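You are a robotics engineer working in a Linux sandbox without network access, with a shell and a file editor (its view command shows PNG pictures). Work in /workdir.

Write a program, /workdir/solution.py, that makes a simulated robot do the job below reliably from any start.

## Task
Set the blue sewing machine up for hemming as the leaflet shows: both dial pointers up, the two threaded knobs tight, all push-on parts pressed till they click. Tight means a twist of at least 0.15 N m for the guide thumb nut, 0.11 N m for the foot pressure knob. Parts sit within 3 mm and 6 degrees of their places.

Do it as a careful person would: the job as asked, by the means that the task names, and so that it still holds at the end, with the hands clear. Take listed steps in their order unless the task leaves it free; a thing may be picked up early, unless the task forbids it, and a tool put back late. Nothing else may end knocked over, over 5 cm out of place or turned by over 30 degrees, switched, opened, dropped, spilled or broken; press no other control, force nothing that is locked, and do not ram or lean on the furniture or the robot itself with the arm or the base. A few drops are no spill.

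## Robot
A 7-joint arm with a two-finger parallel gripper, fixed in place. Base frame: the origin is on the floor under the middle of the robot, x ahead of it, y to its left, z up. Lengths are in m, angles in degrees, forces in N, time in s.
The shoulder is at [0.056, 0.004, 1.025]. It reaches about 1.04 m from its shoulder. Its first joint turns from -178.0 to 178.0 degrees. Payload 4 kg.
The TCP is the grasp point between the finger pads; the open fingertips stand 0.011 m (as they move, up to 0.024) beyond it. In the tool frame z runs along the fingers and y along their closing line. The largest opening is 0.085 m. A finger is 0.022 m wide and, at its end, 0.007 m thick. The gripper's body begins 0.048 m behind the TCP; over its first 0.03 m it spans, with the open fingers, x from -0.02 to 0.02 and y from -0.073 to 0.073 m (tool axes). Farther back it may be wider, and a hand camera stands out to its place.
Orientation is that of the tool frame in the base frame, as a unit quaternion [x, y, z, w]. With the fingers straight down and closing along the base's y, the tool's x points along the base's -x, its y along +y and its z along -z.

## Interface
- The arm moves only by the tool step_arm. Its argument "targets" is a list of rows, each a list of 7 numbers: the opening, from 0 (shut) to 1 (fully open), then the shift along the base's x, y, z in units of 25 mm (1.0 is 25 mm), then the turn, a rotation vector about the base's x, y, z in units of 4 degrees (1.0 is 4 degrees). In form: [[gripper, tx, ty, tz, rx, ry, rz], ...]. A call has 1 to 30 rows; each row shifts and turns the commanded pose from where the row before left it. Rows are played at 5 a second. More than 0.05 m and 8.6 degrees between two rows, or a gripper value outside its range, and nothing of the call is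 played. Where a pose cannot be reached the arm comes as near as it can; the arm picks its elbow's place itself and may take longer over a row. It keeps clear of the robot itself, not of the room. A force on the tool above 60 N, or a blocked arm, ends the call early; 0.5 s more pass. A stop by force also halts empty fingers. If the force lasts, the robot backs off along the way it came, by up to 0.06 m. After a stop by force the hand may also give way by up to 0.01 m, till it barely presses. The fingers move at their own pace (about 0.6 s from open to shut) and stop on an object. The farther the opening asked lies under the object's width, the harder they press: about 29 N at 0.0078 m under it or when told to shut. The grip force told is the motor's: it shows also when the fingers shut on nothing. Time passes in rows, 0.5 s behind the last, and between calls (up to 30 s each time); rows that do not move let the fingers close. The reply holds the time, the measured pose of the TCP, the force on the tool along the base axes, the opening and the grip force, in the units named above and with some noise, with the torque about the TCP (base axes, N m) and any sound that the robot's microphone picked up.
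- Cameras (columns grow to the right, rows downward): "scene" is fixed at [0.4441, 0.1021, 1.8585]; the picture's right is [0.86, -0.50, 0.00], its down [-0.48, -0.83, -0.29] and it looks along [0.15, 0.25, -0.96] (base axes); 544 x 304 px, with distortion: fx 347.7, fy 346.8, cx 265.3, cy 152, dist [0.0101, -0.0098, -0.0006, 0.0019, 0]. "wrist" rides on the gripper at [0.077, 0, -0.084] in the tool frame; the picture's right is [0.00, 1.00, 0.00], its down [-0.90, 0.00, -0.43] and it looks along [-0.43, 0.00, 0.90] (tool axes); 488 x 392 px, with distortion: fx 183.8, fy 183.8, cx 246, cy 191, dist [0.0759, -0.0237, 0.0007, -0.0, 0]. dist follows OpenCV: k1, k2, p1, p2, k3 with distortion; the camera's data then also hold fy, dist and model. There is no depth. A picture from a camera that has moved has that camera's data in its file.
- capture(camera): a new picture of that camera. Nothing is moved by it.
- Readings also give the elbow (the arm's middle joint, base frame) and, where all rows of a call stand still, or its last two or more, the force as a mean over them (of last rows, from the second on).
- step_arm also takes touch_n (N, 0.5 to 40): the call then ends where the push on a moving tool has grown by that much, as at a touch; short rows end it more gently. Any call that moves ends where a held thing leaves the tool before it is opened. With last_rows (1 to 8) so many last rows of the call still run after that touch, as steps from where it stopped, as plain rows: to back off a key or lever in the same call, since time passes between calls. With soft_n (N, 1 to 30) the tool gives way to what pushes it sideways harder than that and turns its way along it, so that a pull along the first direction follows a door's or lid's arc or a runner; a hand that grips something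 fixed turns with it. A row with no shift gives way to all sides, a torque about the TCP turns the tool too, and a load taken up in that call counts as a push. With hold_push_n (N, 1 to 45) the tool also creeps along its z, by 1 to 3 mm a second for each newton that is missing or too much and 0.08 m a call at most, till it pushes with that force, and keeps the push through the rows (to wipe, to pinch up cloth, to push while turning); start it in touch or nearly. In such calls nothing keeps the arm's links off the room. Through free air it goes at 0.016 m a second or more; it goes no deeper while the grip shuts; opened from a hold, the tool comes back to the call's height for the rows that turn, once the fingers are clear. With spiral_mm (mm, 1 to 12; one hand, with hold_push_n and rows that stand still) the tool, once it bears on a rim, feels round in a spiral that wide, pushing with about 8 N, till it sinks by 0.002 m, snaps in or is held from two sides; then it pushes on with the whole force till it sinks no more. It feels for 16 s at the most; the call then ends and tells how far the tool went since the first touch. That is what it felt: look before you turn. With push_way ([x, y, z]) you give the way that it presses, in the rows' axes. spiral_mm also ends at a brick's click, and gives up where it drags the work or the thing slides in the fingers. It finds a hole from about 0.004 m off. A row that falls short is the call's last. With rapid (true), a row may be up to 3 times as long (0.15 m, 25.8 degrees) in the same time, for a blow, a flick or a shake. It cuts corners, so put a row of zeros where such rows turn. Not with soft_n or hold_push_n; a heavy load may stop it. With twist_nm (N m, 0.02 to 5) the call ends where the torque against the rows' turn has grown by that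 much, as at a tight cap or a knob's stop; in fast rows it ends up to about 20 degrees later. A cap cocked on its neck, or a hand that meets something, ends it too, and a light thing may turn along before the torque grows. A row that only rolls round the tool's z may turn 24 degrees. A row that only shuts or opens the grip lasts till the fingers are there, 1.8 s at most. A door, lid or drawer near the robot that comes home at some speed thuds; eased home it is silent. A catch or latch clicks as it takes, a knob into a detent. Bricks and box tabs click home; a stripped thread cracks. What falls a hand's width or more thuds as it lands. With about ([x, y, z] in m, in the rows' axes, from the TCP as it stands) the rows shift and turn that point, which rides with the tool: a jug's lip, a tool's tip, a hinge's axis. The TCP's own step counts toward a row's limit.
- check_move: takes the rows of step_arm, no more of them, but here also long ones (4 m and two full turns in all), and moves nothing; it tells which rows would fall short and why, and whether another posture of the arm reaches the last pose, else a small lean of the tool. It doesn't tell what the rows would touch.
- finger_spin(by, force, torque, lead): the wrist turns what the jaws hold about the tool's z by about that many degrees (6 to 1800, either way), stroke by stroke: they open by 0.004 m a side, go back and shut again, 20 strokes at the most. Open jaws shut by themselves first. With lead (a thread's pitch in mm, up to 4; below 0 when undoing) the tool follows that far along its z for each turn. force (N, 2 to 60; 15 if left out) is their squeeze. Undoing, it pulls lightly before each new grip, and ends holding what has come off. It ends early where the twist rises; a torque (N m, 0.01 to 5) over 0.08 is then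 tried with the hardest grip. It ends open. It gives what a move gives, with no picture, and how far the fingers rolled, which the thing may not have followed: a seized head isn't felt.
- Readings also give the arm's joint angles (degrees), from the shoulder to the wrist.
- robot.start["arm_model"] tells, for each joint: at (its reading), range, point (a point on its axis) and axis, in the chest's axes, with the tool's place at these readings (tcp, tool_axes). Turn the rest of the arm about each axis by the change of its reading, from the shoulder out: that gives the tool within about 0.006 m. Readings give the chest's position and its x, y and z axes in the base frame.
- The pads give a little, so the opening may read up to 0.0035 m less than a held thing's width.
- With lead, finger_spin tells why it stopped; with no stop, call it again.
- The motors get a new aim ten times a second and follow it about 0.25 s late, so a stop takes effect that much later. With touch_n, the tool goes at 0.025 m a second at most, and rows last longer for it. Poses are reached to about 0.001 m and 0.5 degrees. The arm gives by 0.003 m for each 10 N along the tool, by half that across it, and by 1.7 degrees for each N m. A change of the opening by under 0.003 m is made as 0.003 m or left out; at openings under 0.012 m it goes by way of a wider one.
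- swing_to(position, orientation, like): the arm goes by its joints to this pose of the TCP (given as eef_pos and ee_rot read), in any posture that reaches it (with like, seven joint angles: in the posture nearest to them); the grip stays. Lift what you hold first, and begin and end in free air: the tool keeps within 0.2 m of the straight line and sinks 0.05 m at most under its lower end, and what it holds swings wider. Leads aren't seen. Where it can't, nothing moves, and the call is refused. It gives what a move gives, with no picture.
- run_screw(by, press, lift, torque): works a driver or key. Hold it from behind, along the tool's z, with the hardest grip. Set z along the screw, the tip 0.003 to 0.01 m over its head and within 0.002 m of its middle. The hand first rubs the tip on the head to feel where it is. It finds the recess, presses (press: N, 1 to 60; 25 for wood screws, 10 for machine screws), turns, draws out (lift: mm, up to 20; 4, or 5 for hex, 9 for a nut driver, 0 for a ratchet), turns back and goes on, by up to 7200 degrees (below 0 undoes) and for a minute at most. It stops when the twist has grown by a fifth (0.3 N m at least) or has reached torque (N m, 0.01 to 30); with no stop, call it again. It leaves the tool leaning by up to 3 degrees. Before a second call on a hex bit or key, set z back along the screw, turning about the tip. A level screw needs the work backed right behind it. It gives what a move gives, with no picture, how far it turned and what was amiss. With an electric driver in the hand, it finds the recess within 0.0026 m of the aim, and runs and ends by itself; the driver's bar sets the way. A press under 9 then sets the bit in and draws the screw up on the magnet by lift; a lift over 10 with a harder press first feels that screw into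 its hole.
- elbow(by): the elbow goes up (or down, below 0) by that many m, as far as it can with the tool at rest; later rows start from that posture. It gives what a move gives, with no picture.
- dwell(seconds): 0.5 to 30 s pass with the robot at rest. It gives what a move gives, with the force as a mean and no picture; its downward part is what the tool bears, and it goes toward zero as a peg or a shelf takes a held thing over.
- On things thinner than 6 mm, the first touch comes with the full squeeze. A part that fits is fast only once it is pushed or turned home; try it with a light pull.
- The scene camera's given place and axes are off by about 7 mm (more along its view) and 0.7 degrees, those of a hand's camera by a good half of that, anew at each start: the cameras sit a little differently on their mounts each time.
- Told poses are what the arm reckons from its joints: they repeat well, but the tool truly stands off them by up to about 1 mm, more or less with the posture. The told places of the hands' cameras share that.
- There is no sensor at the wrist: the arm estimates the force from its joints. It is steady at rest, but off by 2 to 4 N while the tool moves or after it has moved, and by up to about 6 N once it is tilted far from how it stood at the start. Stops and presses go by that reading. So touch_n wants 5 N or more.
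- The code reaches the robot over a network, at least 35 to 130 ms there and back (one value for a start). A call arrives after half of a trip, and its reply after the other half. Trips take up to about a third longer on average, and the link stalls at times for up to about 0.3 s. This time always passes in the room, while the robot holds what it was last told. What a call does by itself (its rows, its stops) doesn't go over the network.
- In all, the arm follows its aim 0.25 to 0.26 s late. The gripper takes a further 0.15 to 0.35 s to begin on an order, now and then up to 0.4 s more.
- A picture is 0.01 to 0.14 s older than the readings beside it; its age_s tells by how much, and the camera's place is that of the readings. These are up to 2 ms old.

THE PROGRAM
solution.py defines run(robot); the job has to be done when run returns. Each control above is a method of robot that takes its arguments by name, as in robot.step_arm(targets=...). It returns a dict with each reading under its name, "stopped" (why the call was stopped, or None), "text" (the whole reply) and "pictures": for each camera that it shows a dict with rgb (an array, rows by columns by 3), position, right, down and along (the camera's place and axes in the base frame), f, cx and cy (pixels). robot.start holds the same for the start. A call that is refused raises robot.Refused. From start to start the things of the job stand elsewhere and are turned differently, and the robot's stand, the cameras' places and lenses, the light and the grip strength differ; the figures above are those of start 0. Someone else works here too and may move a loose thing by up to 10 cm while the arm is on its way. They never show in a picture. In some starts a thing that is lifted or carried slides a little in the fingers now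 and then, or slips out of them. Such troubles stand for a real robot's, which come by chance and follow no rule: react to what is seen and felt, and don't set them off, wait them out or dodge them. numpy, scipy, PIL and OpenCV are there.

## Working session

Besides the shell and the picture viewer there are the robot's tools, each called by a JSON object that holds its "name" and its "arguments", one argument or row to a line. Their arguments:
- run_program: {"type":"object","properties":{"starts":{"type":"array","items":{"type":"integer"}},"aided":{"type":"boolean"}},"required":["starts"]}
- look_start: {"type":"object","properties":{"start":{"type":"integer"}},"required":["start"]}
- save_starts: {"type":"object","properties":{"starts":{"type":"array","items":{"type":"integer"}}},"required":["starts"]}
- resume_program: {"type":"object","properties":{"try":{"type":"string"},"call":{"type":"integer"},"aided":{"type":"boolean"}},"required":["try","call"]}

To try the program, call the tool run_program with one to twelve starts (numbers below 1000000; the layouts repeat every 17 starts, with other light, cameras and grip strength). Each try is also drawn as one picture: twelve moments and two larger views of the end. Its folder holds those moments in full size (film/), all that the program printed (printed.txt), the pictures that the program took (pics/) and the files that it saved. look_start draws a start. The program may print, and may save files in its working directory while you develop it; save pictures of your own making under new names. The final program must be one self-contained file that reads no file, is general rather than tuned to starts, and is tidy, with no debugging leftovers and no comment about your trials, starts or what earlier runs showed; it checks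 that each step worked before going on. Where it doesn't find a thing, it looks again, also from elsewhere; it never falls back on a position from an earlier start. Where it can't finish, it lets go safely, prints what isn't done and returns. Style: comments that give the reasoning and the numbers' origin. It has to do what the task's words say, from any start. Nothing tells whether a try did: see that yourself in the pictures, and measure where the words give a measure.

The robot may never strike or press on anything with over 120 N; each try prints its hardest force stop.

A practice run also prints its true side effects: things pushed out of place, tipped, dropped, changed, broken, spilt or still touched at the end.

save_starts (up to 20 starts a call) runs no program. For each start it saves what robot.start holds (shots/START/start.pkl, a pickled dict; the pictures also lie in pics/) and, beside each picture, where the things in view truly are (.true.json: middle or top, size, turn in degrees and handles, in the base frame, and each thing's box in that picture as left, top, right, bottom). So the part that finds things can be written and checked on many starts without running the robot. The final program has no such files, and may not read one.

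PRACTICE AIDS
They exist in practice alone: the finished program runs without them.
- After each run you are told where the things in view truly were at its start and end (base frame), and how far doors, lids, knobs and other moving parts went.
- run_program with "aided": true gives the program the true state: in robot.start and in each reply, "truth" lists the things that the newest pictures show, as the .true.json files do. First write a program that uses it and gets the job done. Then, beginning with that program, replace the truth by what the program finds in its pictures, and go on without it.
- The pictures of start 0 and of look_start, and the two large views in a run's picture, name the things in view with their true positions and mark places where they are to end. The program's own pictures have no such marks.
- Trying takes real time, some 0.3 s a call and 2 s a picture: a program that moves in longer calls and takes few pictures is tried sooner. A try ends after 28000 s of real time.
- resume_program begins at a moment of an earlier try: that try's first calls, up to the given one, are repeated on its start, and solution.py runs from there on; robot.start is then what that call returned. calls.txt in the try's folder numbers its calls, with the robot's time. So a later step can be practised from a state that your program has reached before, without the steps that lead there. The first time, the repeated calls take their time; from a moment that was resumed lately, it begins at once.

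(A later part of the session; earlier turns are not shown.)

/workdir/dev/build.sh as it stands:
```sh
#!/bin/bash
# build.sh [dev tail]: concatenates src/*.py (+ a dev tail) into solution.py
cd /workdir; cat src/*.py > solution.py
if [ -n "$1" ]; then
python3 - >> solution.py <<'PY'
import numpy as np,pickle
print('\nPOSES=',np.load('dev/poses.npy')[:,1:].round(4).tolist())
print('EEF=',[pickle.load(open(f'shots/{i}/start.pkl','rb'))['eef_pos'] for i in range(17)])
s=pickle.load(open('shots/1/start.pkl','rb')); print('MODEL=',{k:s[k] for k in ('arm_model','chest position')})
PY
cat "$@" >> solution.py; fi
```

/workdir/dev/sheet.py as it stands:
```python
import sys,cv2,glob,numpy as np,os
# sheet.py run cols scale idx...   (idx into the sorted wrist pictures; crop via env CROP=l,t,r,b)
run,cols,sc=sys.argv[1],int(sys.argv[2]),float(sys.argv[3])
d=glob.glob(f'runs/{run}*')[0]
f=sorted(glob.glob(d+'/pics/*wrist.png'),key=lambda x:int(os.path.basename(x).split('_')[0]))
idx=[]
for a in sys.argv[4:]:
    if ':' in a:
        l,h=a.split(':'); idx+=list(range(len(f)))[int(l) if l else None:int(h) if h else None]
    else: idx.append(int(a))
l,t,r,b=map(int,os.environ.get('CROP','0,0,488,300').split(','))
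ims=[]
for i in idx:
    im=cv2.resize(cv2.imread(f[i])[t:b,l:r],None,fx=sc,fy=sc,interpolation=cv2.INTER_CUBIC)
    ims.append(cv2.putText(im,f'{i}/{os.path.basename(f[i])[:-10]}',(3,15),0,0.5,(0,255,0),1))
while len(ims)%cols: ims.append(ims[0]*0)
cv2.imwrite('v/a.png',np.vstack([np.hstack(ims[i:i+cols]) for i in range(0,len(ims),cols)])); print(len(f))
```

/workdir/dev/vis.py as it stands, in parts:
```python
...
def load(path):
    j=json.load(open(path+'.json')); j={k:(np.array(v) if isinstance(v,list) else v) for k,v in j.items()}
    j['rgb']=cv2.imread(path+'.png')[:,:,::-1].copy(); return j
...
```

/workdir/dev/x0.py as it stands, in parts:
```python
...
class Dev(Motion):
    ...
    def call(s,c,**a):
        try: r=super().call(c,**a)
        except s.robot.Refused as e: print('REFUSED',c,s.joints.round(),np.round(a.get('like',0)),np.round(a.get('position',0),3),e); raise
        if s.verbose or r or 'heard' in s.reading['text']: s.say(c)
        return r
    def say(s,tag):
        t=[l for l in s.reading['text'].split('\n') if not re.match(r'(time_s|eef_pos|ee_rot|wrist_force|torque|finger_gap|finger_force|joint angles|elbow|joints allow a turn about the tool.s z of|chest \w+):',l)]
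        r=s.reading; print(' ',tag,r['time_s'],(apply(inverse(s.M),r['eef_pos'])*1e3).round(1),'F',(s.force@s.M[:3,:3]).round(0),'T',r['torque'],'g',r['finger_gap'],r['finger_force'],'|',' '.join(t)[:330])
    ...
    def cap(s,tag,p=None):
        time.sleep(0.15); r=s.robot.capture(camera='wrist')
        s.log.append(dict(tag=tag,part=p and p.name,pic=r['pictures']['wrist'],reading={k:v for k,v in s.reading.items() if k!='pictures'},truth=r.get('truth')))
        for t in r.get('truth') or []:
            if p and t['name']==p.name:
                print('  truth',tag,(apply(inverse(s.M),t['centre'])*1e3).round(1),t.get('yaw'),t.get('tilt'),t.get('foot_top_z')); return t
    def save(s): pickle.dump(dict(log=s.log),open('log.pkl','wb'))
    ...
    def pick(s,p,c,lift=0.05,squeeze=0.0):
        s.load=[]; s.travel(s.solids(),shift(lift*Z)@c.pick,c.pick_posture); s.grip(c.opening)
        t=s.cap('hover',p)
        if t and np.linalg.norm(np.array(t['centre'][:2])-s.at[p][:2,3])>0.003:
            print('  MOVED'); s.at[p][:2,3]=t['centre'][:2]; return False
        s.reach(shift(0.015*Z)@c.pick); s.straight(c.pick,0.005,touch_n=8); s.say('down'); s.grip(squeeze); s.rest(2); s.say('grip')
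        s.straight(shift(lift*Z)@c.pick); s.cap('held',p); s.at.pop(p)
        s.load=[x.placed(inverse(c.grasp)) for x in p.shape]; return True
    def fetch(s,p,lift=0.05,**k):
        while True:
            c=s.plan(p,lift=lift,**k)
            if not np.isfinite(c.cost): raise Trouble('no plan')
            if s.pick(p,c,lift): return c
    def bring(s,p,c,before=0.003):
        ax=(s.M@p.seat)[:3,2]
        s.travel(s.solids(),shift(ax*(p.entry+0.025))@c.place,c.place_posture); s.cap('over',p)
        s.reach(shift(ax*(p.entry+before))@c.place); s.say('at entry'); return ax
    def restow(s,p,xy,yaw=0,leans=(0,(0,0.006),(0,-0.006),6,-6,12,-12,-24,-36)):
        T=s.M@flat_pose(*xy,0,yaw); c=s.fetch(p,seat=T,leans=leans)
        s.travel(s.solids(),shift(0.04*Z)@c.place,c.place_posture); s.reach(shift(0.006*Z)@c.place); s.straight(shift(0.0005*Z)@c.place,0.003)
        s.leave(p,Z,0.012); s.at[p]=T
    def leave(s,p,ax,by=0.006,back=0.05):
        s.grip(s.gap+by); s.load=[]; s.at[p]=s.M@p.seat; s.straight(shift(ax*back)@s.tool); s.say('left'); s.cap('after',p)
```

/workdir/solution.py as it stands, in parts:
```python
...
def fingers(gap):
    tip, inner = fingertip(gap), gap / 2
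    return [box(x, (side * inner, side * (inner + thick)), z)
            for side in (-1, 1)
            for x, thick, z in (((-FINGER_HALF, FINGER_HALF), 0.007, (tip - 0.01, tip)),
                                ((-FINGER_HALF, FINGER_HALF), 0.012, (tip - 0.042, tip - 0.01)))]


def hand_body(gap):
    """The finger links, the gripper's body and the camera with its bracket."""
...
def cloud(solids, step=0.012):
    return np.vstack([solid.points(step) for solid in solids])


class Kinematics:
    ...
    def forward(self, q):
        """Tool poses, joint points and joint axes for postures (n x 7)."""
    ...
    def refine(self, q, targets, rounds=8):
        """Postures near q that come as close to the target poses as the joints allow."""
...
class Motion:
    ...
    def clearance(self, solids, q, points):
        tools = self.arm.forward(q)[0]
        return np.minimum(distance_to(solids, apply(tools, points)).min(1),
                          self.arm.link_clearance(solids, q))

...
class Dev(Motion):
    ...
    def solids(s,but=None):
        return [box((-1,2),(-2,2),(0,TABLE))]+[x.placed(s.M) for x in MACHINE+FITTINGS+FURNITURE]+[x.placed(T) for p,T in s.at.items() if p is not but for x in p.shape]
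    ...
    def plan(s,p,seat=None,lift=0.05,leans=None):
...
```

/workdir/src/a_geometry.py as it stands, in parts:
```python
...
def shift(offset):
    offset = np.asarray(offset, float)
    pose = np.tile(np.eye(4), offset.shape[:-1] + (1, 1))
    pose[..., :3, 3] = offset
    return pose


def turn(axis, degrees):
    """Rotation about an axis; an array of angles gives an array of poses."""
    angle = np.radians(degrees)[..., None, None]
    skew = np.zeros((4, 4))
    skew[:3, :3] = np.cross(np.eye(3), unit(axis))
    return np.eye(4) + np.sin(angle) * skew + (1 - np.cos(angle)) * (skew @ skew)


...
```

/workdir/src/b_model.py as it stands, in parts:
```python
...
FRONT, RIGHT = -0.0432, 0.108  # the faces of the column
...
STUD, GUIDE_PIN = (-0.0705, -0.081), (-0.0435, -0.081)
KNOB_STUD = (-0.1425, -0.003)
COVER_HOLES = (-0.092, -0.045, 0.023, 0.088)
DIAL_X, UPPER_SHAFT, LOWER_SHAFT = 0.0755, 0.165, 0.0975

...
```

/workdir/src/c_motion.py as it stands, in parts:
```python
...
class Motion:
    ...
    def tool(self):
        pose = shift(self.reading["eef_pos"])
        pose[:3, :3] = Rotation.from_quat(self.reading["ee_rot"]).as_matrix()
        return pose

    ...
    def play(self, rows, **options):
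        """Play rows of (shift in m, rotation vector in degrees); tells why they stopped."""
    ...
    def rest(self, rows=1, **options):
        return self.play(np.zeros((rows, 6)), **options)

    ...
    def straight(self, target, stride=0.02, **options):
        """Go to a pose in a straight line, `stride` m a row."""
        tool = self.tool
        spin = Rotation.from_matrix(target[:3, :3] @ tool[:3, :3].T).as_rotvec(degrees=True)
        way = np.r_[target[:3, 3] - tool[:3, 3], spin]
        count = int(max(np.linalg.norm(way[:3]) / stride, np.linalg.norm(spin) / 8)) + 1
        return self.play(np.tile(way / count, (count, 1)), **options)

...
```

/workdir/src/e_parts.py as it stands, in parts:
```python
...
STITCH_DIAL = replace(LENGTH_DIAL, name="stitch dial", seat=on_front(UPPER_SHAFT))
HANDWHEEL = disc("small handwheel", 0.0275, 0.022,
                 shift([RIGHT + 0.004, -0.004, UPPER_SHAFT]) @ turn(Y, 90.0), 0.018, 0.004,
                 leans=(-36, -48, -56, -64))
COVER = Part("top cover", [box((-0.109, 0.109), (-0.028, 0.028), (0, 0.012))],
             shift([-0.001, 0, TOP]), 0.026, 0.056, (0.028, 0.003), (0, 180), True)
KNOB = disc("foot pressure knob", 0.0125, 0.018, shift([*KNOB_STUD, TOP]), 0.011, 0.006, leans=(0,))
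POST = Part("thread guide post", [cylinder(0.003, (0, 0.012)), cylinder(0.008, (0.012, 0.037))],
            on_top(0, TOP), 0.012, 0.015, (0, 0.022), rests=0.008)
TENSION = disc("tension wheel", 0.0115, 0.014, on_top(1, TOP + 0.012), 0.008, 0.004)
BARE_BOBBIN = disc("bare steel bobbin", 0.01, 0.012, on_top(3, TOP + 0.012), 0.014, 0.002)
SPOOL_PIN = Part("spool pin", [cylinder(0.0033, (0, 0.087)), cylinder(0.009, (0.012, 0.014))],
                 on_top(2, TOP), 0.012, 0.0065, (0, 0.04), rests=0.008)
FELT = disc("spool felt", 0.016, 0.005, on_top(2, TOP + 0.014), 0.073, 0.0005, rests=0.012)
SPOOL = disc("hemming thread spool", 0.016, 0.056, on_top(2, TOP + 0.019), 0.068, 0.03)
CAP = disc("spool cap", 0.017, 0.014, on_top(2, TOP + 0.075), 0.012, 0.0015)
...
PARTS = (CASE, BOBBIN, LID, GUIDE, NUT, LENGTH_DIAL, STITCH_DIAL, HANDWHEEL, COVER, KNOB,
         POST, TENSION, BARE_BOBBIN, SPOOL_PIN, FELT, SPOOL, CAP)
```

View /workdir/v/a.png

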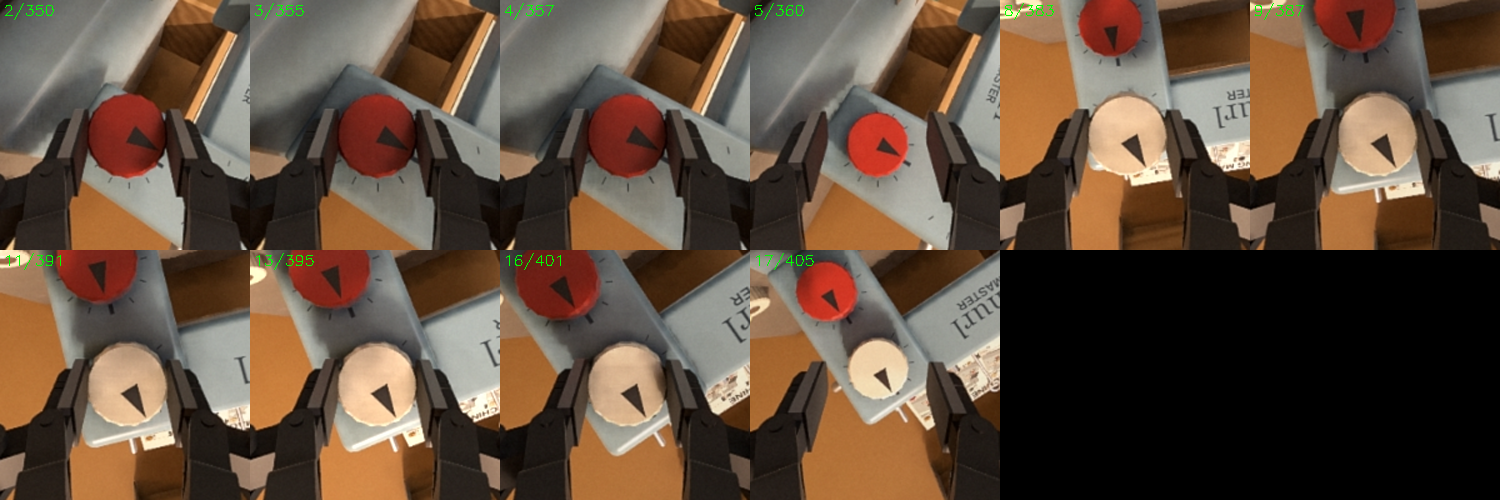

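```bash
cd /workdir
tail -6 runs/025_start0/calls.txt | tr '\n' ';'
python3 - <<'EOF'
s=open('/workdir/dev/x0.py').read()
s=s.replace("    def leave(","""    def fit(s,p,c,ax,F=25):
        r=s.straight(shift(-0.002*ax)@c.place,0.004,touch_n=7); s.say(f'slide, left {(s.tool[:3,3]-c.place[:3,3])@ax*1e3:.1f}'); s.cap('in',p)
        if (s.tool[:3,3]-c.place[:3,3])@ax>max(0.004,p.entry-0.004): s.rest(10,hold_push_n=F,push_way=list(-ax),spiral_mm=4); s.say('spiral')
        else:
            for f in (10,16,22,F):
                s.rest(5,hold_push_n=f,push_way=list(-ax)); s.say(f'push {f} left {(s.tool[:3,3]-c.place[:3,3])@ax*1e3:.1f}')
                if 'heard' in s.reading['text']: break
        s.cap('in',p)
    def leave(""").replace("if s.verbose or r or 'heard' in s.reading['text']: s.say(c)","if 'heard' in s.reading['text']: print('   HEARD',c,s.reading['text'].split('heard')[1][:30])").replace("; s.say('down')","").replace(" s.rest(2); s.say('grip')"," s.say('grip')").replace("; s.say('at entry')","").replace(" s.say('left');","").replace("[:330]","[:130]").replace("|chest \\w+)","|chest \\w+|mean force)")
open('/workdir/dev/x0.py','w').write(s)
EOF
cat > dev/t8.py <<'EOF'
def run(robot):
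    d=Dev(robot,PARTS[:7]); d.opening=0
    try:
        p=STITCH_DIAL; ax=(d.M@p.seat)[:3,2]
        for f in (16,22,28):
            d.rest(5,hold_push_n=f,push_way=list(-ax)); d.say(f'push {f}')
            if 'heard' in d.reading['text']: break
        d.leave(p,ax,0.012)
        d.restow(HANDWHEEL,(0.2,-0.12),leans=(-24,-36,24,36))
        for p in (HANDWHEEL,COVER):
            c=d.fetch(p); ax=d.bring(p,c,0.005); d.fit(p,c,ax); d.leave(p,ax,0.012)
        p=KNOB; c=d.fetch(p); ax=d.bring(p,c)
        d.straight(c.place,0.002,touch_n=6); d.say('touch'); d.cap('in',p)
    except Trouble as e: print('TROUBLE',e)
    d.save()
EOF
dev/build.sh dev/x0.py dev/t8.py
```

```text
350 598.6 s capture;351 599.5 s step_arm;352 599.7 s capture;353 601.5 s step_arm;354 602.6 s step_arm;355 602.8 s capture;
```

{"name": "resume_program", "arguments": {
  "try": "025_start0",
  "call": 352,
  "aided": true
}}

```text
start 0: the program ran to its end; ended at 789 s after 111 calls; force stops 0; side effects: hm press is still touched; picture: runs/026_start0/film.png
truly, at the start (base frame, m): bobbin case middle [0.5, 0.193, 0.747], turned -52.0 degrees; wound bobbin middle [0.316, 0.232, 0.746], turned -114.0 degrees; hem guide middle [0.282, 0.324, 0.748], turned -43.0 degrees; top cover middle [0.442, 0.152, 0.746], turned -45.0 degrees; spool felt middle [0.361, 0.395, 0.754], turned -45.0 degrees; hemming thread spool middle [0.757, 0.159, 0.768], turned -158.0 degrees; bare steel bobbin middle [0.621, 0.072, 0.746], turned 153.0 degrees; bobbin cover middle [0.314, 0.442, 0.758], turned -45.0 degrees; guide thumb nut middle [0.614, 0.414, 0.745], turned -27.0 degrees; stitch dial middle [0.649, 0.008, 0.749], turned -11.0 degrees; length dial middle [0.703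, 0.099, 0.749], turned -109.0 degrees; small handwheel middle [0.825, 0.207, 0.751], turned 77.0 degrees; foot pressure knob middle [0.366, 0.284, 0.749], turned -101.0 degrees; thread guide post middle [0.356, 0.491, 0.766], turned -45.0 degrees; tension wheel middle [0.35, 0.156, 0.747], turned 55.0 degrees; spool pin middle [0.406, 0.442, 0.791], turned -45.0 degrees
truly, at the end (base frame, m): hem guide middle [0.513, 0.27, 0.803], turned -43.0 degrees; top cover middle [0.619, 0.278, 0.958], turned -45.0 degrees; spool felt middle [0.361, 0.395, 0.754], turned -45.0 degrees; hemming thread spool middle [0.757, 0.159, 0.768], turned -158.0 degrees; bare steel bobbin middle [0.621, 0.072, 0.746], turned 153.0 degrees; bobbin cover middle [0.464, 0.322, 0.797], turned -45.0 degrees; guide thumb nut middle [0.513, 0.27, 0.803], turned 139.0 degrees; stitch dial middle [0.635, 0.186, 0.906], turned -45.0 degrees; length dial middle [0.635, 0.186, 0.838], turned -45.0 degrees; small handwheel middle [0.707, 0.187, 0.906], turned -135.0 degrees; foot pressure knob middle [0.517, 0.377, 0.96], turned -149.0 degrees; thread guide post middle [0.356, 0.491, 0.766], turned -45.0 degrees; tension wheel middle [0.35, 0.156, 0.747], turned 55.0 degrees; spool pin middle [0.406, 0.442, 0.791], turned -45.0 degrees; spool cap middle [0.704, 0.391, 0.747], turned 150.0 degrees; pin rack middle [0.353, 0.438, 0.749], turned -45.0 degrees
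12, -0.05, 0.06] g 0.0547 28.5 | 
  truth held [ 200.  -120.4   61. ] -15.0 0 [0.789, 0.812]
  truth over [165.4  -3.7 164. ] -135.0 90 [0.865, 0.944]
  slide, left 17.1 694.0 [154.7 -11.6 167. ] F [-1.  1. -1.] T [0.09, -0.04, -0.13] g 0.0547 28.5 | stopped in row 4: the force on the tool changed by as much as was asked; the commanded pose now lies on the row's line, as far alo
  truth in [139.9  -3.7 165. ] -136.0 90 [0.866, 0.944]
   HEARD step_arm : snap
stopped in row 10: it s
  spiral 702.5 [140.8 -10.3 168.3] F [-0.  2. -1.] T [0.25, 0.06, -0.11] g 0.0547 29.1 | the tool went since the first touch: [-0.0007, 0.0013, 0.0005] heard: snap stopped in row 10: it sank and bears again, or is held 
  truth in [125.8  -2.3 166. ] -135.0 90 [0.867, 0.945]
  truth after [125.8  -2.3 166. ] -135.0 90 [0.867, 0.945]
top cover (0, 0, 0, 0, 0.0, 0.9)
  truth hover [ -36.8 -214.5    6. ] -45.0 0 [0.74, 0.752]
  grip 729.1 [  -8.9 -213.5   23.2] F [-1.  1.  0.] T [-0.06, 0.11, -0.1] g 0.056 29.0 | 
  truth held [ -36.8 -214.5   55. ] -44.0 1 [0.788, 0.802]
  truth over [ -1.5   0.5 262. ] -45.0 0 [0.995, 1.009]
  slide, left 5.5 746.4 [ 27.   -0.1 233.4] F [0. 2. 3.] T [-0.14, 0.28, 0.02] g 0.056 28.9 | stopped in row 9: the force on the tool changed by as much as was asked; the commanded pose now lies on the row's line, as far alo
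  truth in [ -0.8  -0.2 218. ] -45.0 3 [0.945, 0.971]
  push 10 left 5.5 748.1 [ 26.9  -0.2 233.4] F [ 0.  1. 10.] T [0.01, 0.43, -0.05] g 0.056 28.8 | 
  push 16 left 5.5 749.6 [ 27.   -0.1 233.4] F [-0. -0. 14.] T [-0.06, 0.49, -0.03] g 0.056 28.9 | 
  push 22 left 5.4 751.2 [ 27.    0.  233.3] F [-1. -1. 21.] T [-0.16, 0.57, 0.01] g 0.056 28.9 | 
  push 25 left 4.8 752.7 [ 27.3   0.1 232.7] F [-1.  0. 22.] T [-0.18, 0.52, 0.06] g 0.056 28.9 | 
  truth in [ -0.8  -0.2 218. ] -45.0 3 [0.945, 0.97]
  truth after [ -0.8  -0.2 218. ] -45.0 4 [0.945, 0.97]
foot pressure knob (0, 0, -75, -180, 0.0, 0.4)
  truth hover [-183.9 -174.9    9. ] -101.0 0 [0.74, 0.758]
  grip 777.4 [-183.5 -174.7   30.1] F [-1.  0.  0.] T [-0.16, -0.05, 0.01] g 0.0252 28.9 | 
  truth held [-183.9 -174.9   59. ] -101.0 0 [0.79, 0.808]
  truth over [-142.9   -2.3  250. ] -149.0 0 [0.981, 0.999]
  touch 788.4 [-142.7   -2.7  241.5] F [0. 2. 0.] T [-0.17, 0.17, -0.09] g 0.0252 28.5 | stopped in row 7: the force on the tool changed by as much as was asked; the commanded pose now lies on the row's line, as far alo
  truth in [-142.9   -2.3  220. ] -149.0 0 [0.951, 0.969]
```

```bash
cd /workdir && head -12 runs/026_start0/printed.txt | cut -c1-200; CROP=64,60,424,330 python3 dev/sheet.py 026 4 1.05 -11:
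```

```text
  push 16 600.4 [ 77.  -67.5 169.3] F [ -5. -15.   1.] T [-0.14, -0.41, 0.12] g 0.0428 28.7 | 
  push 22 602.0 [ 77.  -67.4 169.3] F [ -5. -21.   2.] T [-0.05, -0.39, 0.22] g 0.0428 28.7 | 
  push 28 603.5 [ 77.  -67.4 169.2] F [ -6. -28.   4.] T [0.04, -0.35, 0.25] g 0.0428 28.8 | 
  truth after [ 75.6 -54.  166. ] -45.0 90 [0.878, 0.934]
small handwheel (-24, 0, -45, -15, 0.0, 0.0)
  truth hover [195.1  95.2  11. ] 77.0 0 [0.74, 0.762]
  grip 634.5 [194.7  91.9  27.1] F [1. 2. 0.] T [-0.11, 0.29, -0.08] g 0.0553 28.4 | 
  truth held [195.1  95.2  61. ] 77.0 0 [0.789, 0.812]
  truth after [ 200.  -120.4   11. ] -15.0 0 [0.74, 0.762]
small handwheel (-48, 0, 150, 75, 0.0, 0.1)
  truth hover [ 200.  -120.4   11. ] -15.0 0 [0.74, 0.762]
  grip 680.3 [ 206.5 -124.3   26.2] F [-0.  0. -1.] T [0.12, -0.05, 0.06] g 0.0547 28.5 | 
21
```

View /workdir/v/a.png

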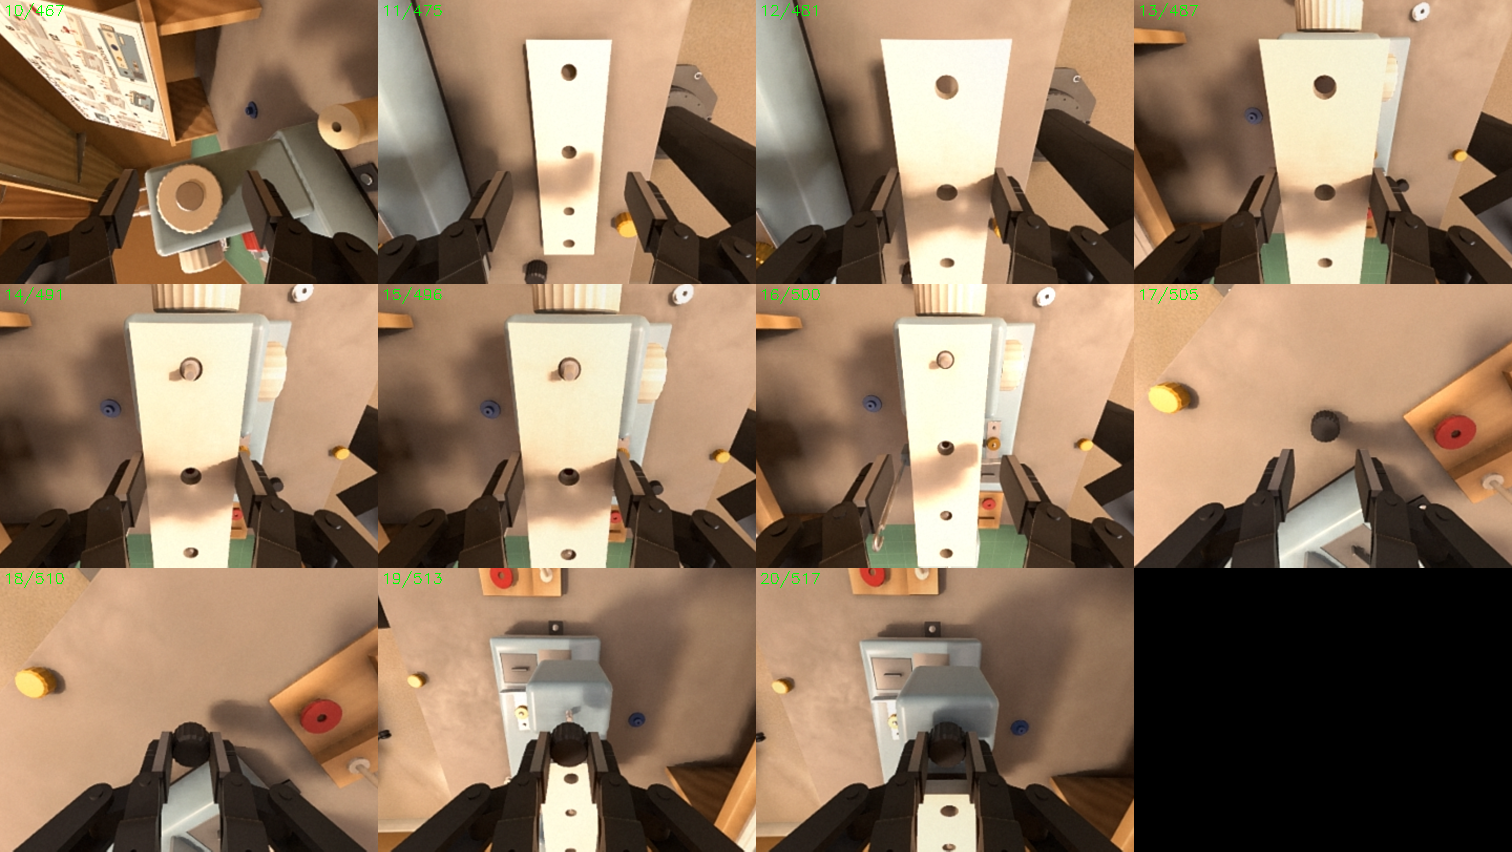

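```bash
cd /workdir
python3 - <<'EOF'
s=open('/workdir/src/b_model.py').read()
s=s.replace("KNOB_STUD = (-0.1425, -0.003)","KNOB_STUD = (-0.1425, -0.0027)").replace("0.0755, 0.165, 0.0975","0.0755, 0.1655, 0.098")
open('/workdir/src/b_model.py','w').write(s)
s=open('/workdir/src/e_parts.py').read()
s=s.replace("shift([RIGHT + 0.004, -0.004, UPPER_SHAFT]) @ turn(Y, 90.0), 0.018","shift([RIGHT + 0.0068, KNOB_STUD[1], UPPER_SHAFT]) @ turn(Y, 90.0), 0.0155")
s=s.replace("0.011, 0.006, leans=(0,))","0.011, 0.006)")
open('/workdir/src/e_parts.py','w').write(s)
EOF
grep -n -E " (74[3-9]|75[0-3])\.[0-9] s" runs/026_start0/calls.txt | tr '\n' ';'
cat > dev/t9.py <<'EOF'
def run(robot):
    d=Dev(robot,PARTS[:8]); d.opening=0; d.at.pop(COVER)
    try:
        p=COVER; ax=Z; d.say('start')
        for a in (1,-2,2.5,-3,1.5):
            d.play(np.array([[0,0,0,0,0,a/3]]*3),hold_push_n=7,push_way=[0,0,-1]); d.say(f'wig {a}'); t=d.cap('in',p)
            if t['tilt']==0: break
        for f in (16,22,28):
            d.rest(5,hold_push_n=f,push_way=list(-ax)); d.say(f'push {f}')
            if 'heard' in d.reading['text']: break
        d.leave(p,ax,0.012)
        for p in (POST,TENSION,BARE_BOBBIN,SPOOL_PIN,FELT,SPOOL,CAP):
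            c=d.fetch(p)
            if p is FELT: c.place=shift(0.006*Z)@c.place
            ax=d.bring(p,c,0.005); d.fit(p,c,ax); d.leave(p,ax,0.012,0.05+0.05*(p in (FELT,SPOOL_PIN)))
    except Trouble as e: print('TROUBLE',e)
    d.save()
EOF
dev/build.sh dev/x0.py dev/t9.py
```

```text
435:435 743.1 s step_arm;436:436 743.9 s step_arm;437:437 746.4 s step_arm;438:438 746.5 s capture;439:439 748.1 s step_arm;440:440 749.6 s step_arm;441:441 751.2 s step_arm;442:442 752.7 s step_arm;443:443 752.9 s capture;
```

{"name": "resume_program", "arguments": {
  "try": "026_start0",
  "call": 438,
  "aided": true
}}

```text
start 0: the program ran to its end; ended at 998 s after 161 calls; force stops 0; side effects: none; picture: runs/027_start0/film.png
truly, at the start (base frame, m): bobbin case middle [0.5, 0.193, 0.747], turned -52.0 degrees; wound bobbin middle [0.316, 0.232, 0.746], turned -114.0 degrees; hem guide middle [0.282, 0.324, 0.748], turned -43.0 degrees; top cover middle [0.442, 0.152, 0.746], turned -45.0 degrees; spool felt middle [0.361, 0.395, 0.754], turned -45.0 degrees; hemming thread spool middle [0.757, 0.159, 0.768], turned -158.0 degrees; bare steel bobbin middle [0.621, 0.072, 0.746], turned 153.0 degrees; bobbin cover middle [0.314, 0.442, 0.758], turned -45.0 degrees; guide thumb nut middle [0.614, 0.414, 0.745], turned -27.0 degrees; stitch dial middle [0.649, 0.008, 0.749], turned -11.0 degrees; length dial middle [0.703, 0.099, 0.749], turned -109.0 degrees; small handwheel middle [0.825, 0.207, 0.751], turned 77.0 degrees; foot pressure knob middle [0.366, 0.284, 0.749], turned -101.0 degrees; thread guide post middle [0.356, 0.491, 0.766], turned -45.0 degrees; tension wheel middle [0.35, 0.156, 0.747], turned 55.0 degrees; spool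 pin middle [0.406, 0.442, 0.791], turned -45.0 degrees
truly, at the end (base frame, m): hem guide middle [0.513, 0.27, 0.803], turned -43.0 degrees; top cover middle [0.619, 0.279, 0.951], turned -45.0 degrees; spool felt middle [0.637, 0.262, 0.963], turned -165.0 degrees; hemming thread spool middle [0.757, 0.159, 0.768], turned -158.0 degrees; bare steel bobbin middle [0.683, 0.216, 0.964], turned 44.0 degrees; bobbin cover middle [0.464, 0.322, 0.797], turned -45.0 degrees; guide thumb nut middle [0.513, 0.27, 0.803], turned 139.0 degrees; stitch dial middle [0.635, 0.186, 0.906], turned -45.0 degrees; length dial middle [0.635, 0.186, 0.838], turned -45.0 degrees; small handwheel middle [0.707, 0.187, 0.906], turned -135.0 degrees; foot pressure knob middle [0.366, 0.284, 0.749], turned -101.0 degrees; thread guide post middle [0.555, 0.343, 0.966], turned -45.0 degrees; spool pin middle [0.637, 0.262, 0.99], turned 164.0 degrees; spool cap middle [0.704, 0.391, 0.747], turned 150.0 degrees; leaflet middle [0.788, 0.585, 1.043], turned -44.0 degrees
e row's line, as far alo
  truth in [ 89.7  -0.2 238. ] 44.0 1 [0.972, 0.984]
  spiral 893.0 [ 85.5   0.2 242.9] F [-1.  1.  3.] T [-0.1, 0.14, -0.2] g 0.02 29.0 | the tool went since the first touch: [-0.0003, 0.0015, -0.0178] stopped in row 10: it sank and bears again, or is held from two si
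  truth in [ 88.3  -0.2 224. ] 44.0 0 [0.958, 0.969]
  truth after [ 88.3   1.2 224. ] 44.0 0 [0.958, 0.969]
spool pin (-12, 0, -180, 30, 0.0, 0.0)
  truth hover [-267.4  -34.9   51. ] -44.0 0 [0.748, 0.835]
  grip 919.6 [-264.7  -34.4   74.8] F [-1.  1.  1.] T [-0.15, -0.07, 0.03] g 0.0065 27.6 | 
  truth held [-267.4  -34.9  101. ] -44.0 0 [0.798, 0.884]
  truth over [ 24.    0.5 286. ] 166.0 0 [0.983, 1.069]
  slide, left 7.2 939.1 [ 20.9  -0.8 278.5] F [-1.  2. -0.] T [-0.28, -0.03, -0.15] g 0.0065 27.7 | stopped in row 5: the force on the tool changed by as much as was asked; the commanded pose now lies on the row's line, as far alo
  truth in [ 24.    0.5 255. ] 164.0 1 [0.952, 1.039]
  push 10 left 7.0 940.9 [ 20.7  -1.1 278.3] F [-2. -1. 10.] T [-0.35, 0.19, -0.15] g 0.0065 27.8 | 
  push 16 left 5.8 942.4 [ 20.6  -0.9 277.1] F [-2. -2. 15.] T [-0.4, 0.22, -0.16] g 0.0065 28.2 | 
   HEARD step_arm : snap
  push 22 left 2.0 944.0 [ 20.5  -1.  273.3] F [-2. -3. 22.] T [-0.41, 0.29, -0.13] g 0.0065 27.6 | heard: snap
  truth in [ 24.    0.5 250. ] 164.0 1 [0.947, 1.034]
  truth after [ 23.3   1.2 250. ] 164.0 1 [0.947, 1.034]
spool felt (-24, 0, -180, 60, 0.0, 1.3)
  truth hover [-265.9  -99.9   14. ] -44.0 0 [0.752, 0.757]
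  grip 968.6 [-261.2 -100.1   38.9] F [-1.  1.  1.] T [-0.23, -0.25, 0.04] g 0.0317 28.8 | 
  truth held [-265.9  -99.9   64. ] -44.0 0 [0.801, 0.806]
  truth over [ 23.3  -0.2 326. ] -164.0 0 [1.063, 1.068]
  slide, left -3.2 988.1 [ 20.6  -4.  248.3] F [0. 1. 1.] T [-0.1, 0.2, -0.08] g 0.0311 29.1 | 
  truth in [ 23.3  -0.2 224. ] -165.0 0 [0.961, 0.966]
  push 10 left -4.6 989.8 [ 20.4  -3.9 246.9] F [-1. -2. 10.] T [-0.06, 0.1, -0.09] g 0.0311 28.5 | 
  push 16 left -4.6 991.4 [ 20.4  -4.  246.9] F [-2. -4. 16.] T [-0.07, 0.14, -0.09] g 0.0311 29.1 | 
  push 22 left -4.7 992.9 [ 20.4  -4.1 246.8] F [-3. -7. 22.] T [-0.09, 0.2, -0.09] g 0.0311 28.2 | 
  push 25 left -4.7 994.5 [ 20.4  -4.  246.8] F [-3. -8. 25.] T [-0.11, 0.21, -0.1] g 0.0311 28.2 | 
  truth in [ 23.3  -0.2 222. ] -165.0 0 [0.96, 0.965]
  truth after [ 23.3   1.2 223. ] -165.0 0 [0.96, 0.965]
hemming thread spool (24, 0, 75, -150, 0.4, 0.0)
TROUBLE no free way for the arm
```

```bash
cd /workdir && head -44 runs/027_start0/printed.txt | grep -v -e 'truth hover' -e 'truth held' | cut -c1-190; CROP=144,110,344,330 python3 dev/sheet.py 027 7 1.1 -31: 
```

```text
  start 746.5 [ 27.1  -0.1 233.6] F [1. 2. 2.] T [0.03, 0.36, -0.07] g 0.056 29.0 | taken
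  wig 1 747.7 [ 27.1   0.4 233.6] F [1. 2. 5.] T [0.16, 0.44, -0.22] g 0.056 29.2 | 
  truth in [ -0.8  -0.2 218. ] -44.0 4 [0.945, 0.971]
  wig -2 749.0 [ 27.1   0.1 229.9] F [1. 2. 3.] T [-0.32, 0.03, 0.21] g 0.056 28.5 | 
  truth in [ -0.8  -0.2 213. ] -45.0 1 [0.945, 0.962]
  wig 2.5 750.4 [ 26.9   0.6 228.5] F [1. 5. 2.] T [-0.27, 0.18, -0.52] g 0.056 28.5 | 
  truth in [ -1.5   0.5 211. ] -45.0 0 [0.945, 0.957]
  push 16 752.1 [ 26.9   0.6 228.1] F [ 0.  3. 15.] T [-0.4, 0.47, -0.44] g 0.056 29.2 | 
  push 22 753.7 [ 27.    0.7 228. ] F [-0.  2. 20.] T [-0.38, 0.48, -0.38] g 0.056 28.4 | 
  push 28 755.2 [ 27.1   0.5 227.5] F [ 1. -1. 26.] T [-0.08, 0.39, -0.25] g 0.056 28.7 | 
  truth after [ -1.5   0.5 211. ] -45.0 0 [0.945, 0.957]
thread guide post (0, 0, -180, -180, 0.0, 0.0)
  grip 781.8 [-337.5  -35.6   53.4] F [-0.  2.  0.] T [-0.24, 0.11, -0.01] g 0.0157 29.1 | 
  truth over [-92.    0.5 262. ] -45.0 1 [0.983, 1.02]
  slide, left 2.3 793.5 [-92.1   0.1 253.8] F [1. 2. 1.] T [-0.08, 0.18, -0.1] g 0.0157 29.1 | stopped in row 5: the force on the tool changed by as much as was asked; the commanded pose now
  truth in [-92.    0.5 227. ] -45.0 0 [0.948, 0.985]
  push 10 left 2.1 795.2 [-92.2   0.1 253.6] F [ 0.  1. 10.] T [-0.09, 0.2, -0.11] g 0.0157 29.2 | 
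  push 16 left 2.0 796.8 [-92.1   0.2 253.5] F [-0.  1. 15.] T [-0.11, 0.22, -0.11] g 0.0157 28.8 | 
   HEARD step_arm : snap
  push 22 left -3.4 798.3 [-92.    0.5 248.1] F [ 2. -1. 18.] T [0.07, 0.18, -0.09] g 0.0157 29.0 | heard: snap
  truth in [-92.    0.5 226. ] -45.0 0 [0.947, 0.984]
  truth after [-92.    0.5 226. ] -45.0 0 [0.947, 0.984]
tension wheel (-12, 0, -150, 0, 0.0, 0.9)
  grip 828.5 [-106.3 -274.9   29.8] F [-0.  0.  1.] T [-0.12, -0.03, 0.01] g 0.0232 28.6 | 
  truth over [-43.9  -0.9 256. ] 104.0 0 [0.989, 1.003]
  slide, left 1.4 842.4 [-47.5   0.4 248.4] F [0. 2. 4.] T [0.0, 0.08, -0.03] g 0.0232 28.6 | 
  truth in [-43.9   0.5 226. ] 104.0 1 [0.959, 0.973]
  push 10 left 1.2 844.1 [-47.5   0.6 248.2] F [ 0.  0. 10.] T [-0.03, 0.11, -0.04] g 0.0232 28.7 | 
   HEARD step_arm : snap
  push 16 left 0.0 845.7 [-48.1   0.3 247. ] F [-1. -1. 16.] T [-0.14, 0.24, -0.05] g 0.0232 29.0 | heard: snap
  truth in [-45.3   0.5 225. ] 104.0 0 [0.958, 0.972]
  truth after [-45.3   0.5 225. ] 104.0 0 [0.958, 0.972]
bare steel bobbin (-12, 0, -90, 0, 0.0, 1.6)
  grip 871.1 [ 147.1 -146.9   28.8] F [0. 0. 1.] T [-0.07, -0.06, -0.05] g 0.0203 29.5 | 
  truth over [ 89.   -0.9 261. ] 45.0 0 [0.995, 1.007]
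  slide, left 15.7 888.4 [ 86.7  -0.4 260.8] F [-1.  1.  1.] T [-0.14, 0.02, 0.01] g 0.0203 29.2 | stopped in row 4: the force on the tool changed by as much as was asked; the commanded pose
  truth in [ 89.7  -0.2 238. ] 44.0 1 [0.972, 0.984]
  spiral 893.0 [ 85.5   0.2 242.9] F [-1.  1.  3.] T [-0.1, 0.14, -0.2] g 0.02 29.0 | the tool went since the first touch: [-0.0003, 0.0015, -0.0178] stopped in row 10: it sank and bears aga
35
```

View /workdir/v/a.png

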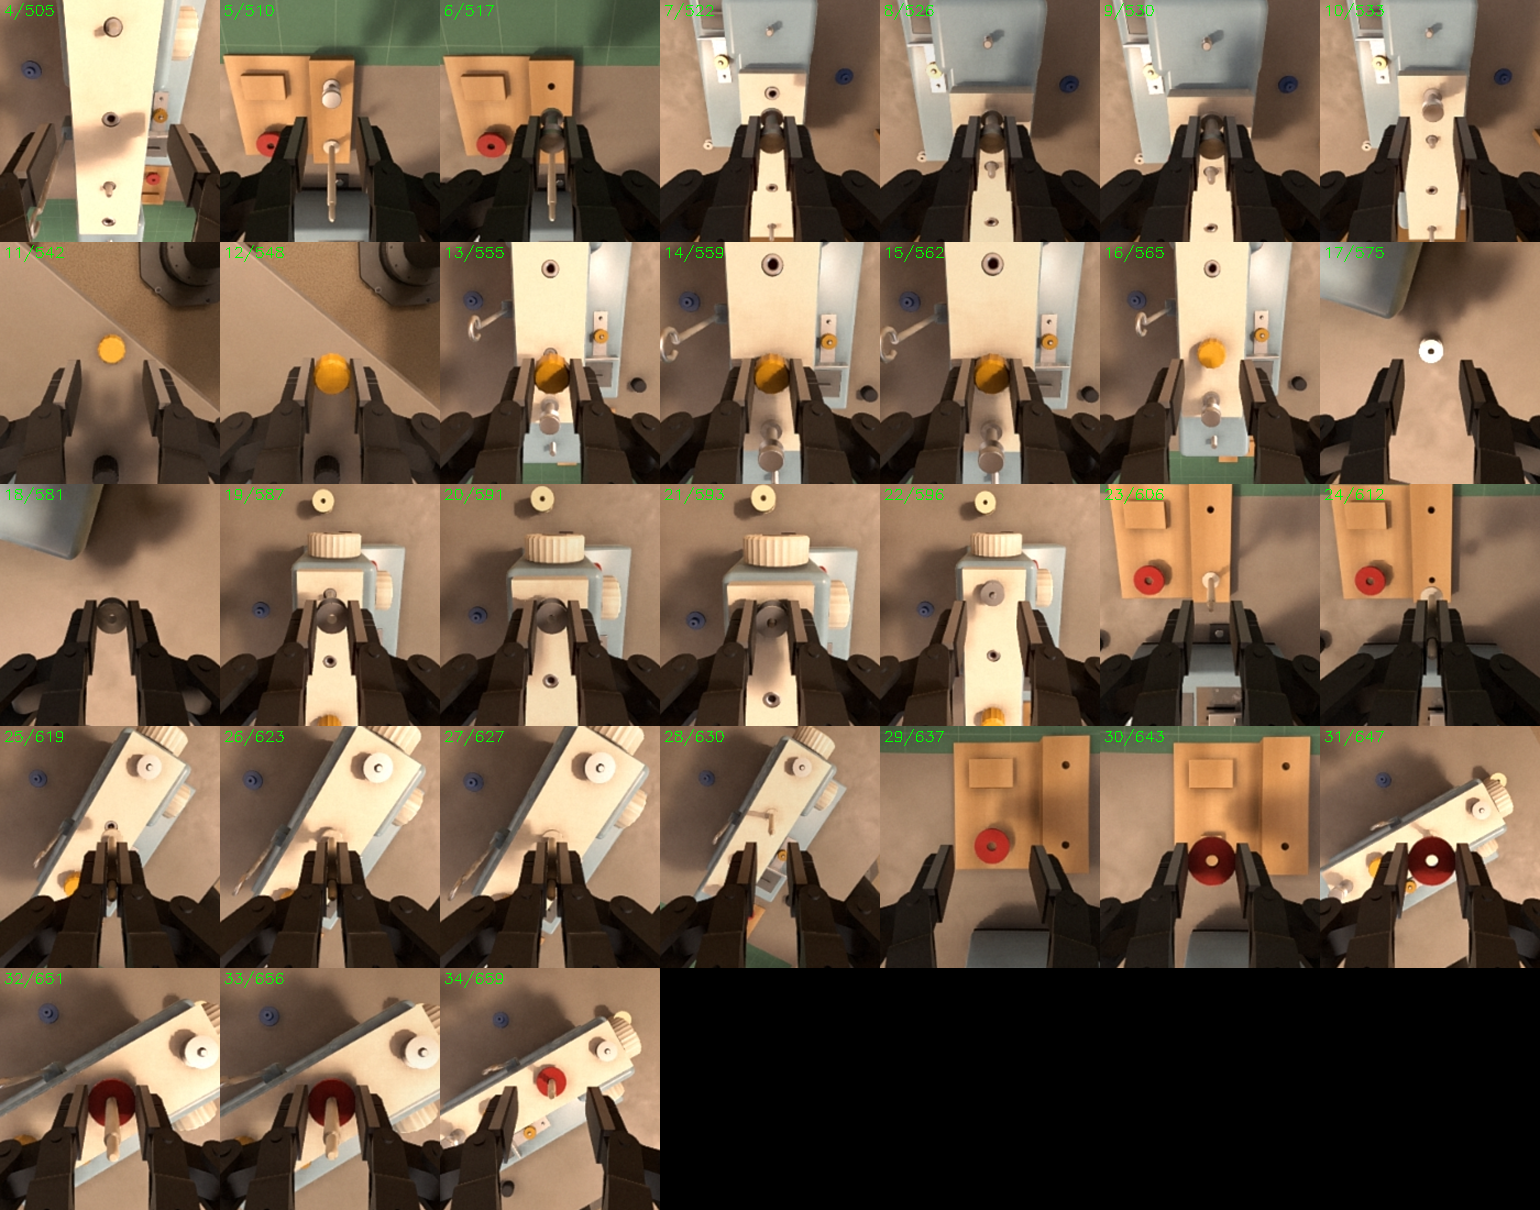

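```bash
cd /workdir
ls runs/009_start0/pics | grep png | tr '\n' ' '; ls v | tr '\n' ' '
```

```text
000_scene.png 000_wrist.png 006_wrist.png 008_wrist.png 010_wrist.png 013_wrist.png 015_wrist.png 017_wrist.png 019_wrist.png 022_wrist.png 024_wrist.png 026_wrist.png 028_wrist.png 031_wrist.png 032_scene.png a.png b.png c.png r0.png r1.png r2.png 
```

```bash
cd /workdir && CROP=0,0,488,300 python3 dev/sheet.py 009 3 1.05 1:13
```

```text
13
```

View /workdir/v/a.png

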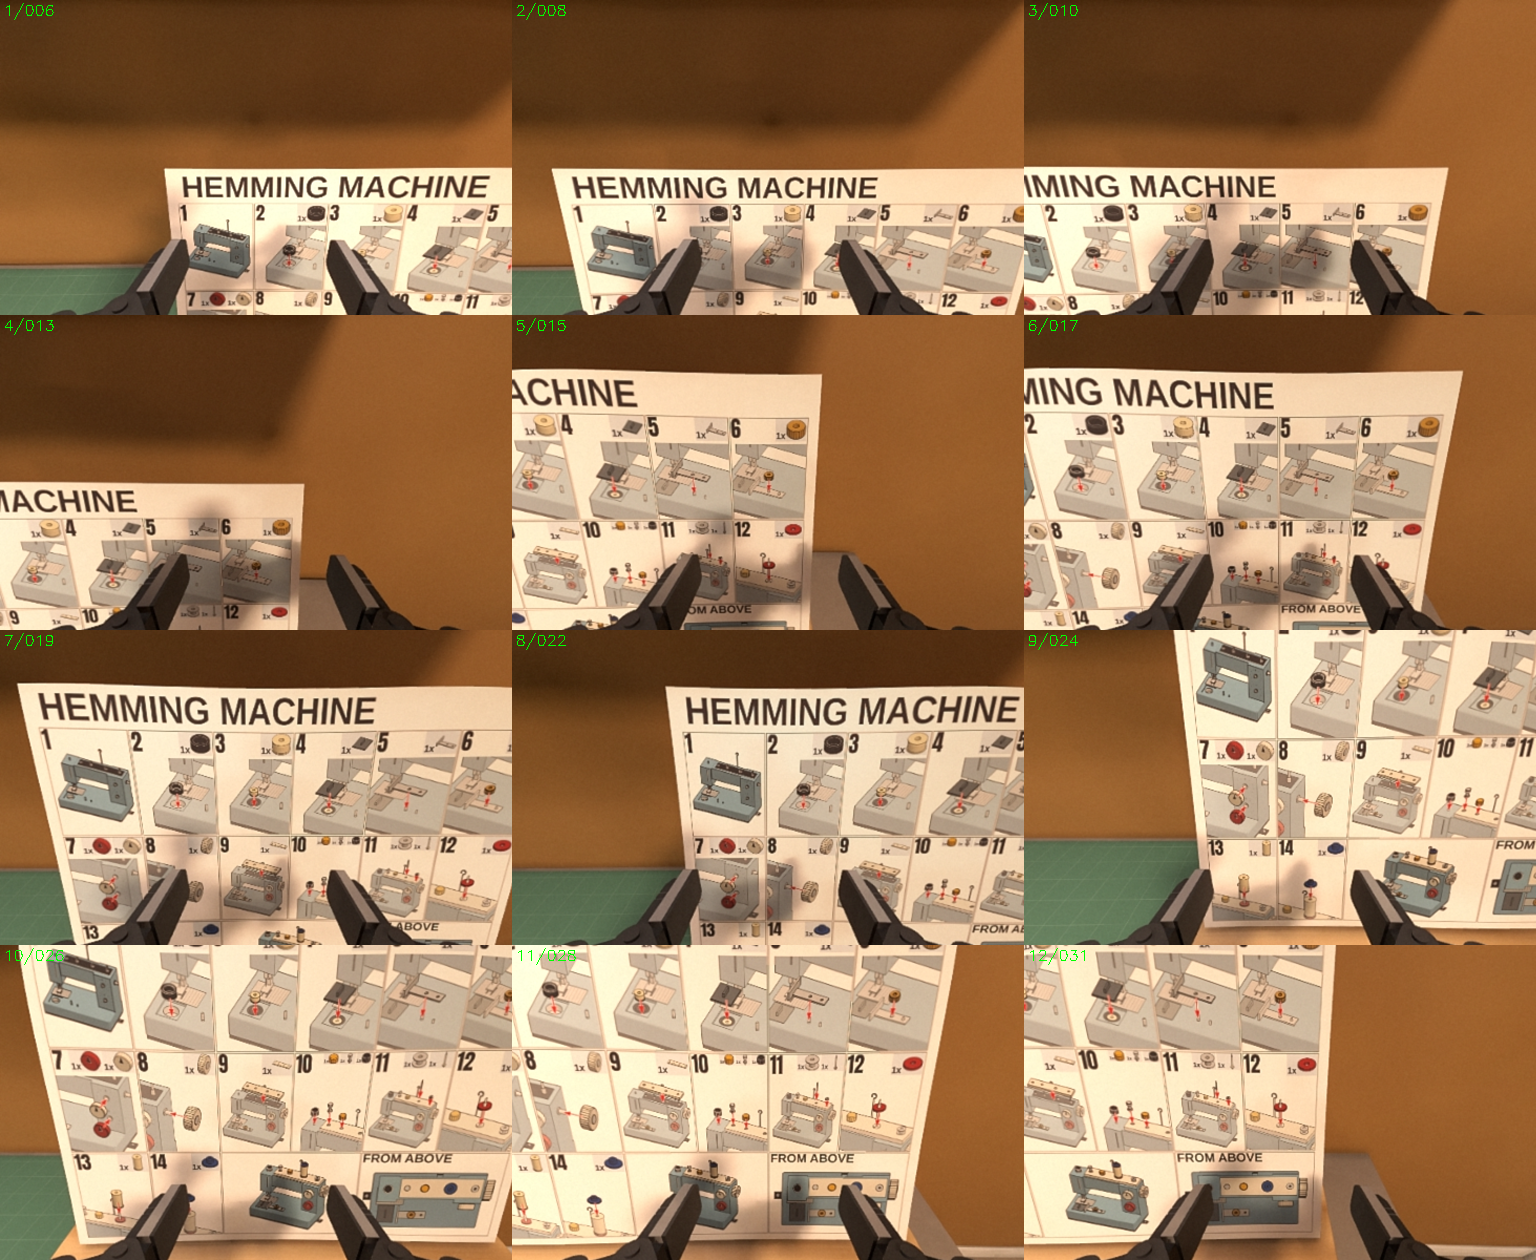

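```bash
cd /workdir && cat > dev/dry2.py <<'EOF'
import sys,pickle,time; sys.path.insert(0,'.')
from solution import *
class R: start=pickle.load(open('shots/0/start.pkl','rb'))
d=Dev(R,[p for p in PARTS[:15] if p is not KNOB]); p=SPOOL; c=d.plan(p)
d.reading=pickle.load(open('runs/027_start0/log.pkl','rb'))['log'][-1]['reading']; print(d.joints,c.pick_posture)
so=d.solids(); T=shift(0.05*Z)@c.pick; goal=d.arm.refine(c.pick_posture[None],T[None])[0]
points = cloud(fingers(d.gap) + hand_body(d.gap), 0.014)
for q in (d.joints,goal):
    t=d.arm.forward(q[None])[0][0]; o=[]
    for k in range(8):
        q=d.arm.refine(q[None],(shift(0.05*k*Z)@t)[None])[0]; o.append(d.clearance(so,q[None],points)[0])
    print(np.round(o,3),q.round())
EOF
python3 dev/dry2.py; tail -1 runs/027_start0/calls.txt
```

```text
hemming thread spool (24, 0, 75, -150, 0.4, 0.0)
[ 27.2  27.4   0.9  71.3   5.   58.  -13.7] [  2.35606116  71.93885705  -0.          22.87994067 -23.94083451  87.48231054 -83.80144566]
[0.022 0.042 0.042 0.042 0.042 0.042 0.042 0.042] [ 24.  56.   7.   4.  -4. 115. -10.]
[ 0.015  0.011 -0.004 -0.    -0.005 -0.01  -0.018 -0.026] [   2.   81.    2.    4.  -39.  115. -131.]
599 998.3 s capture
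```

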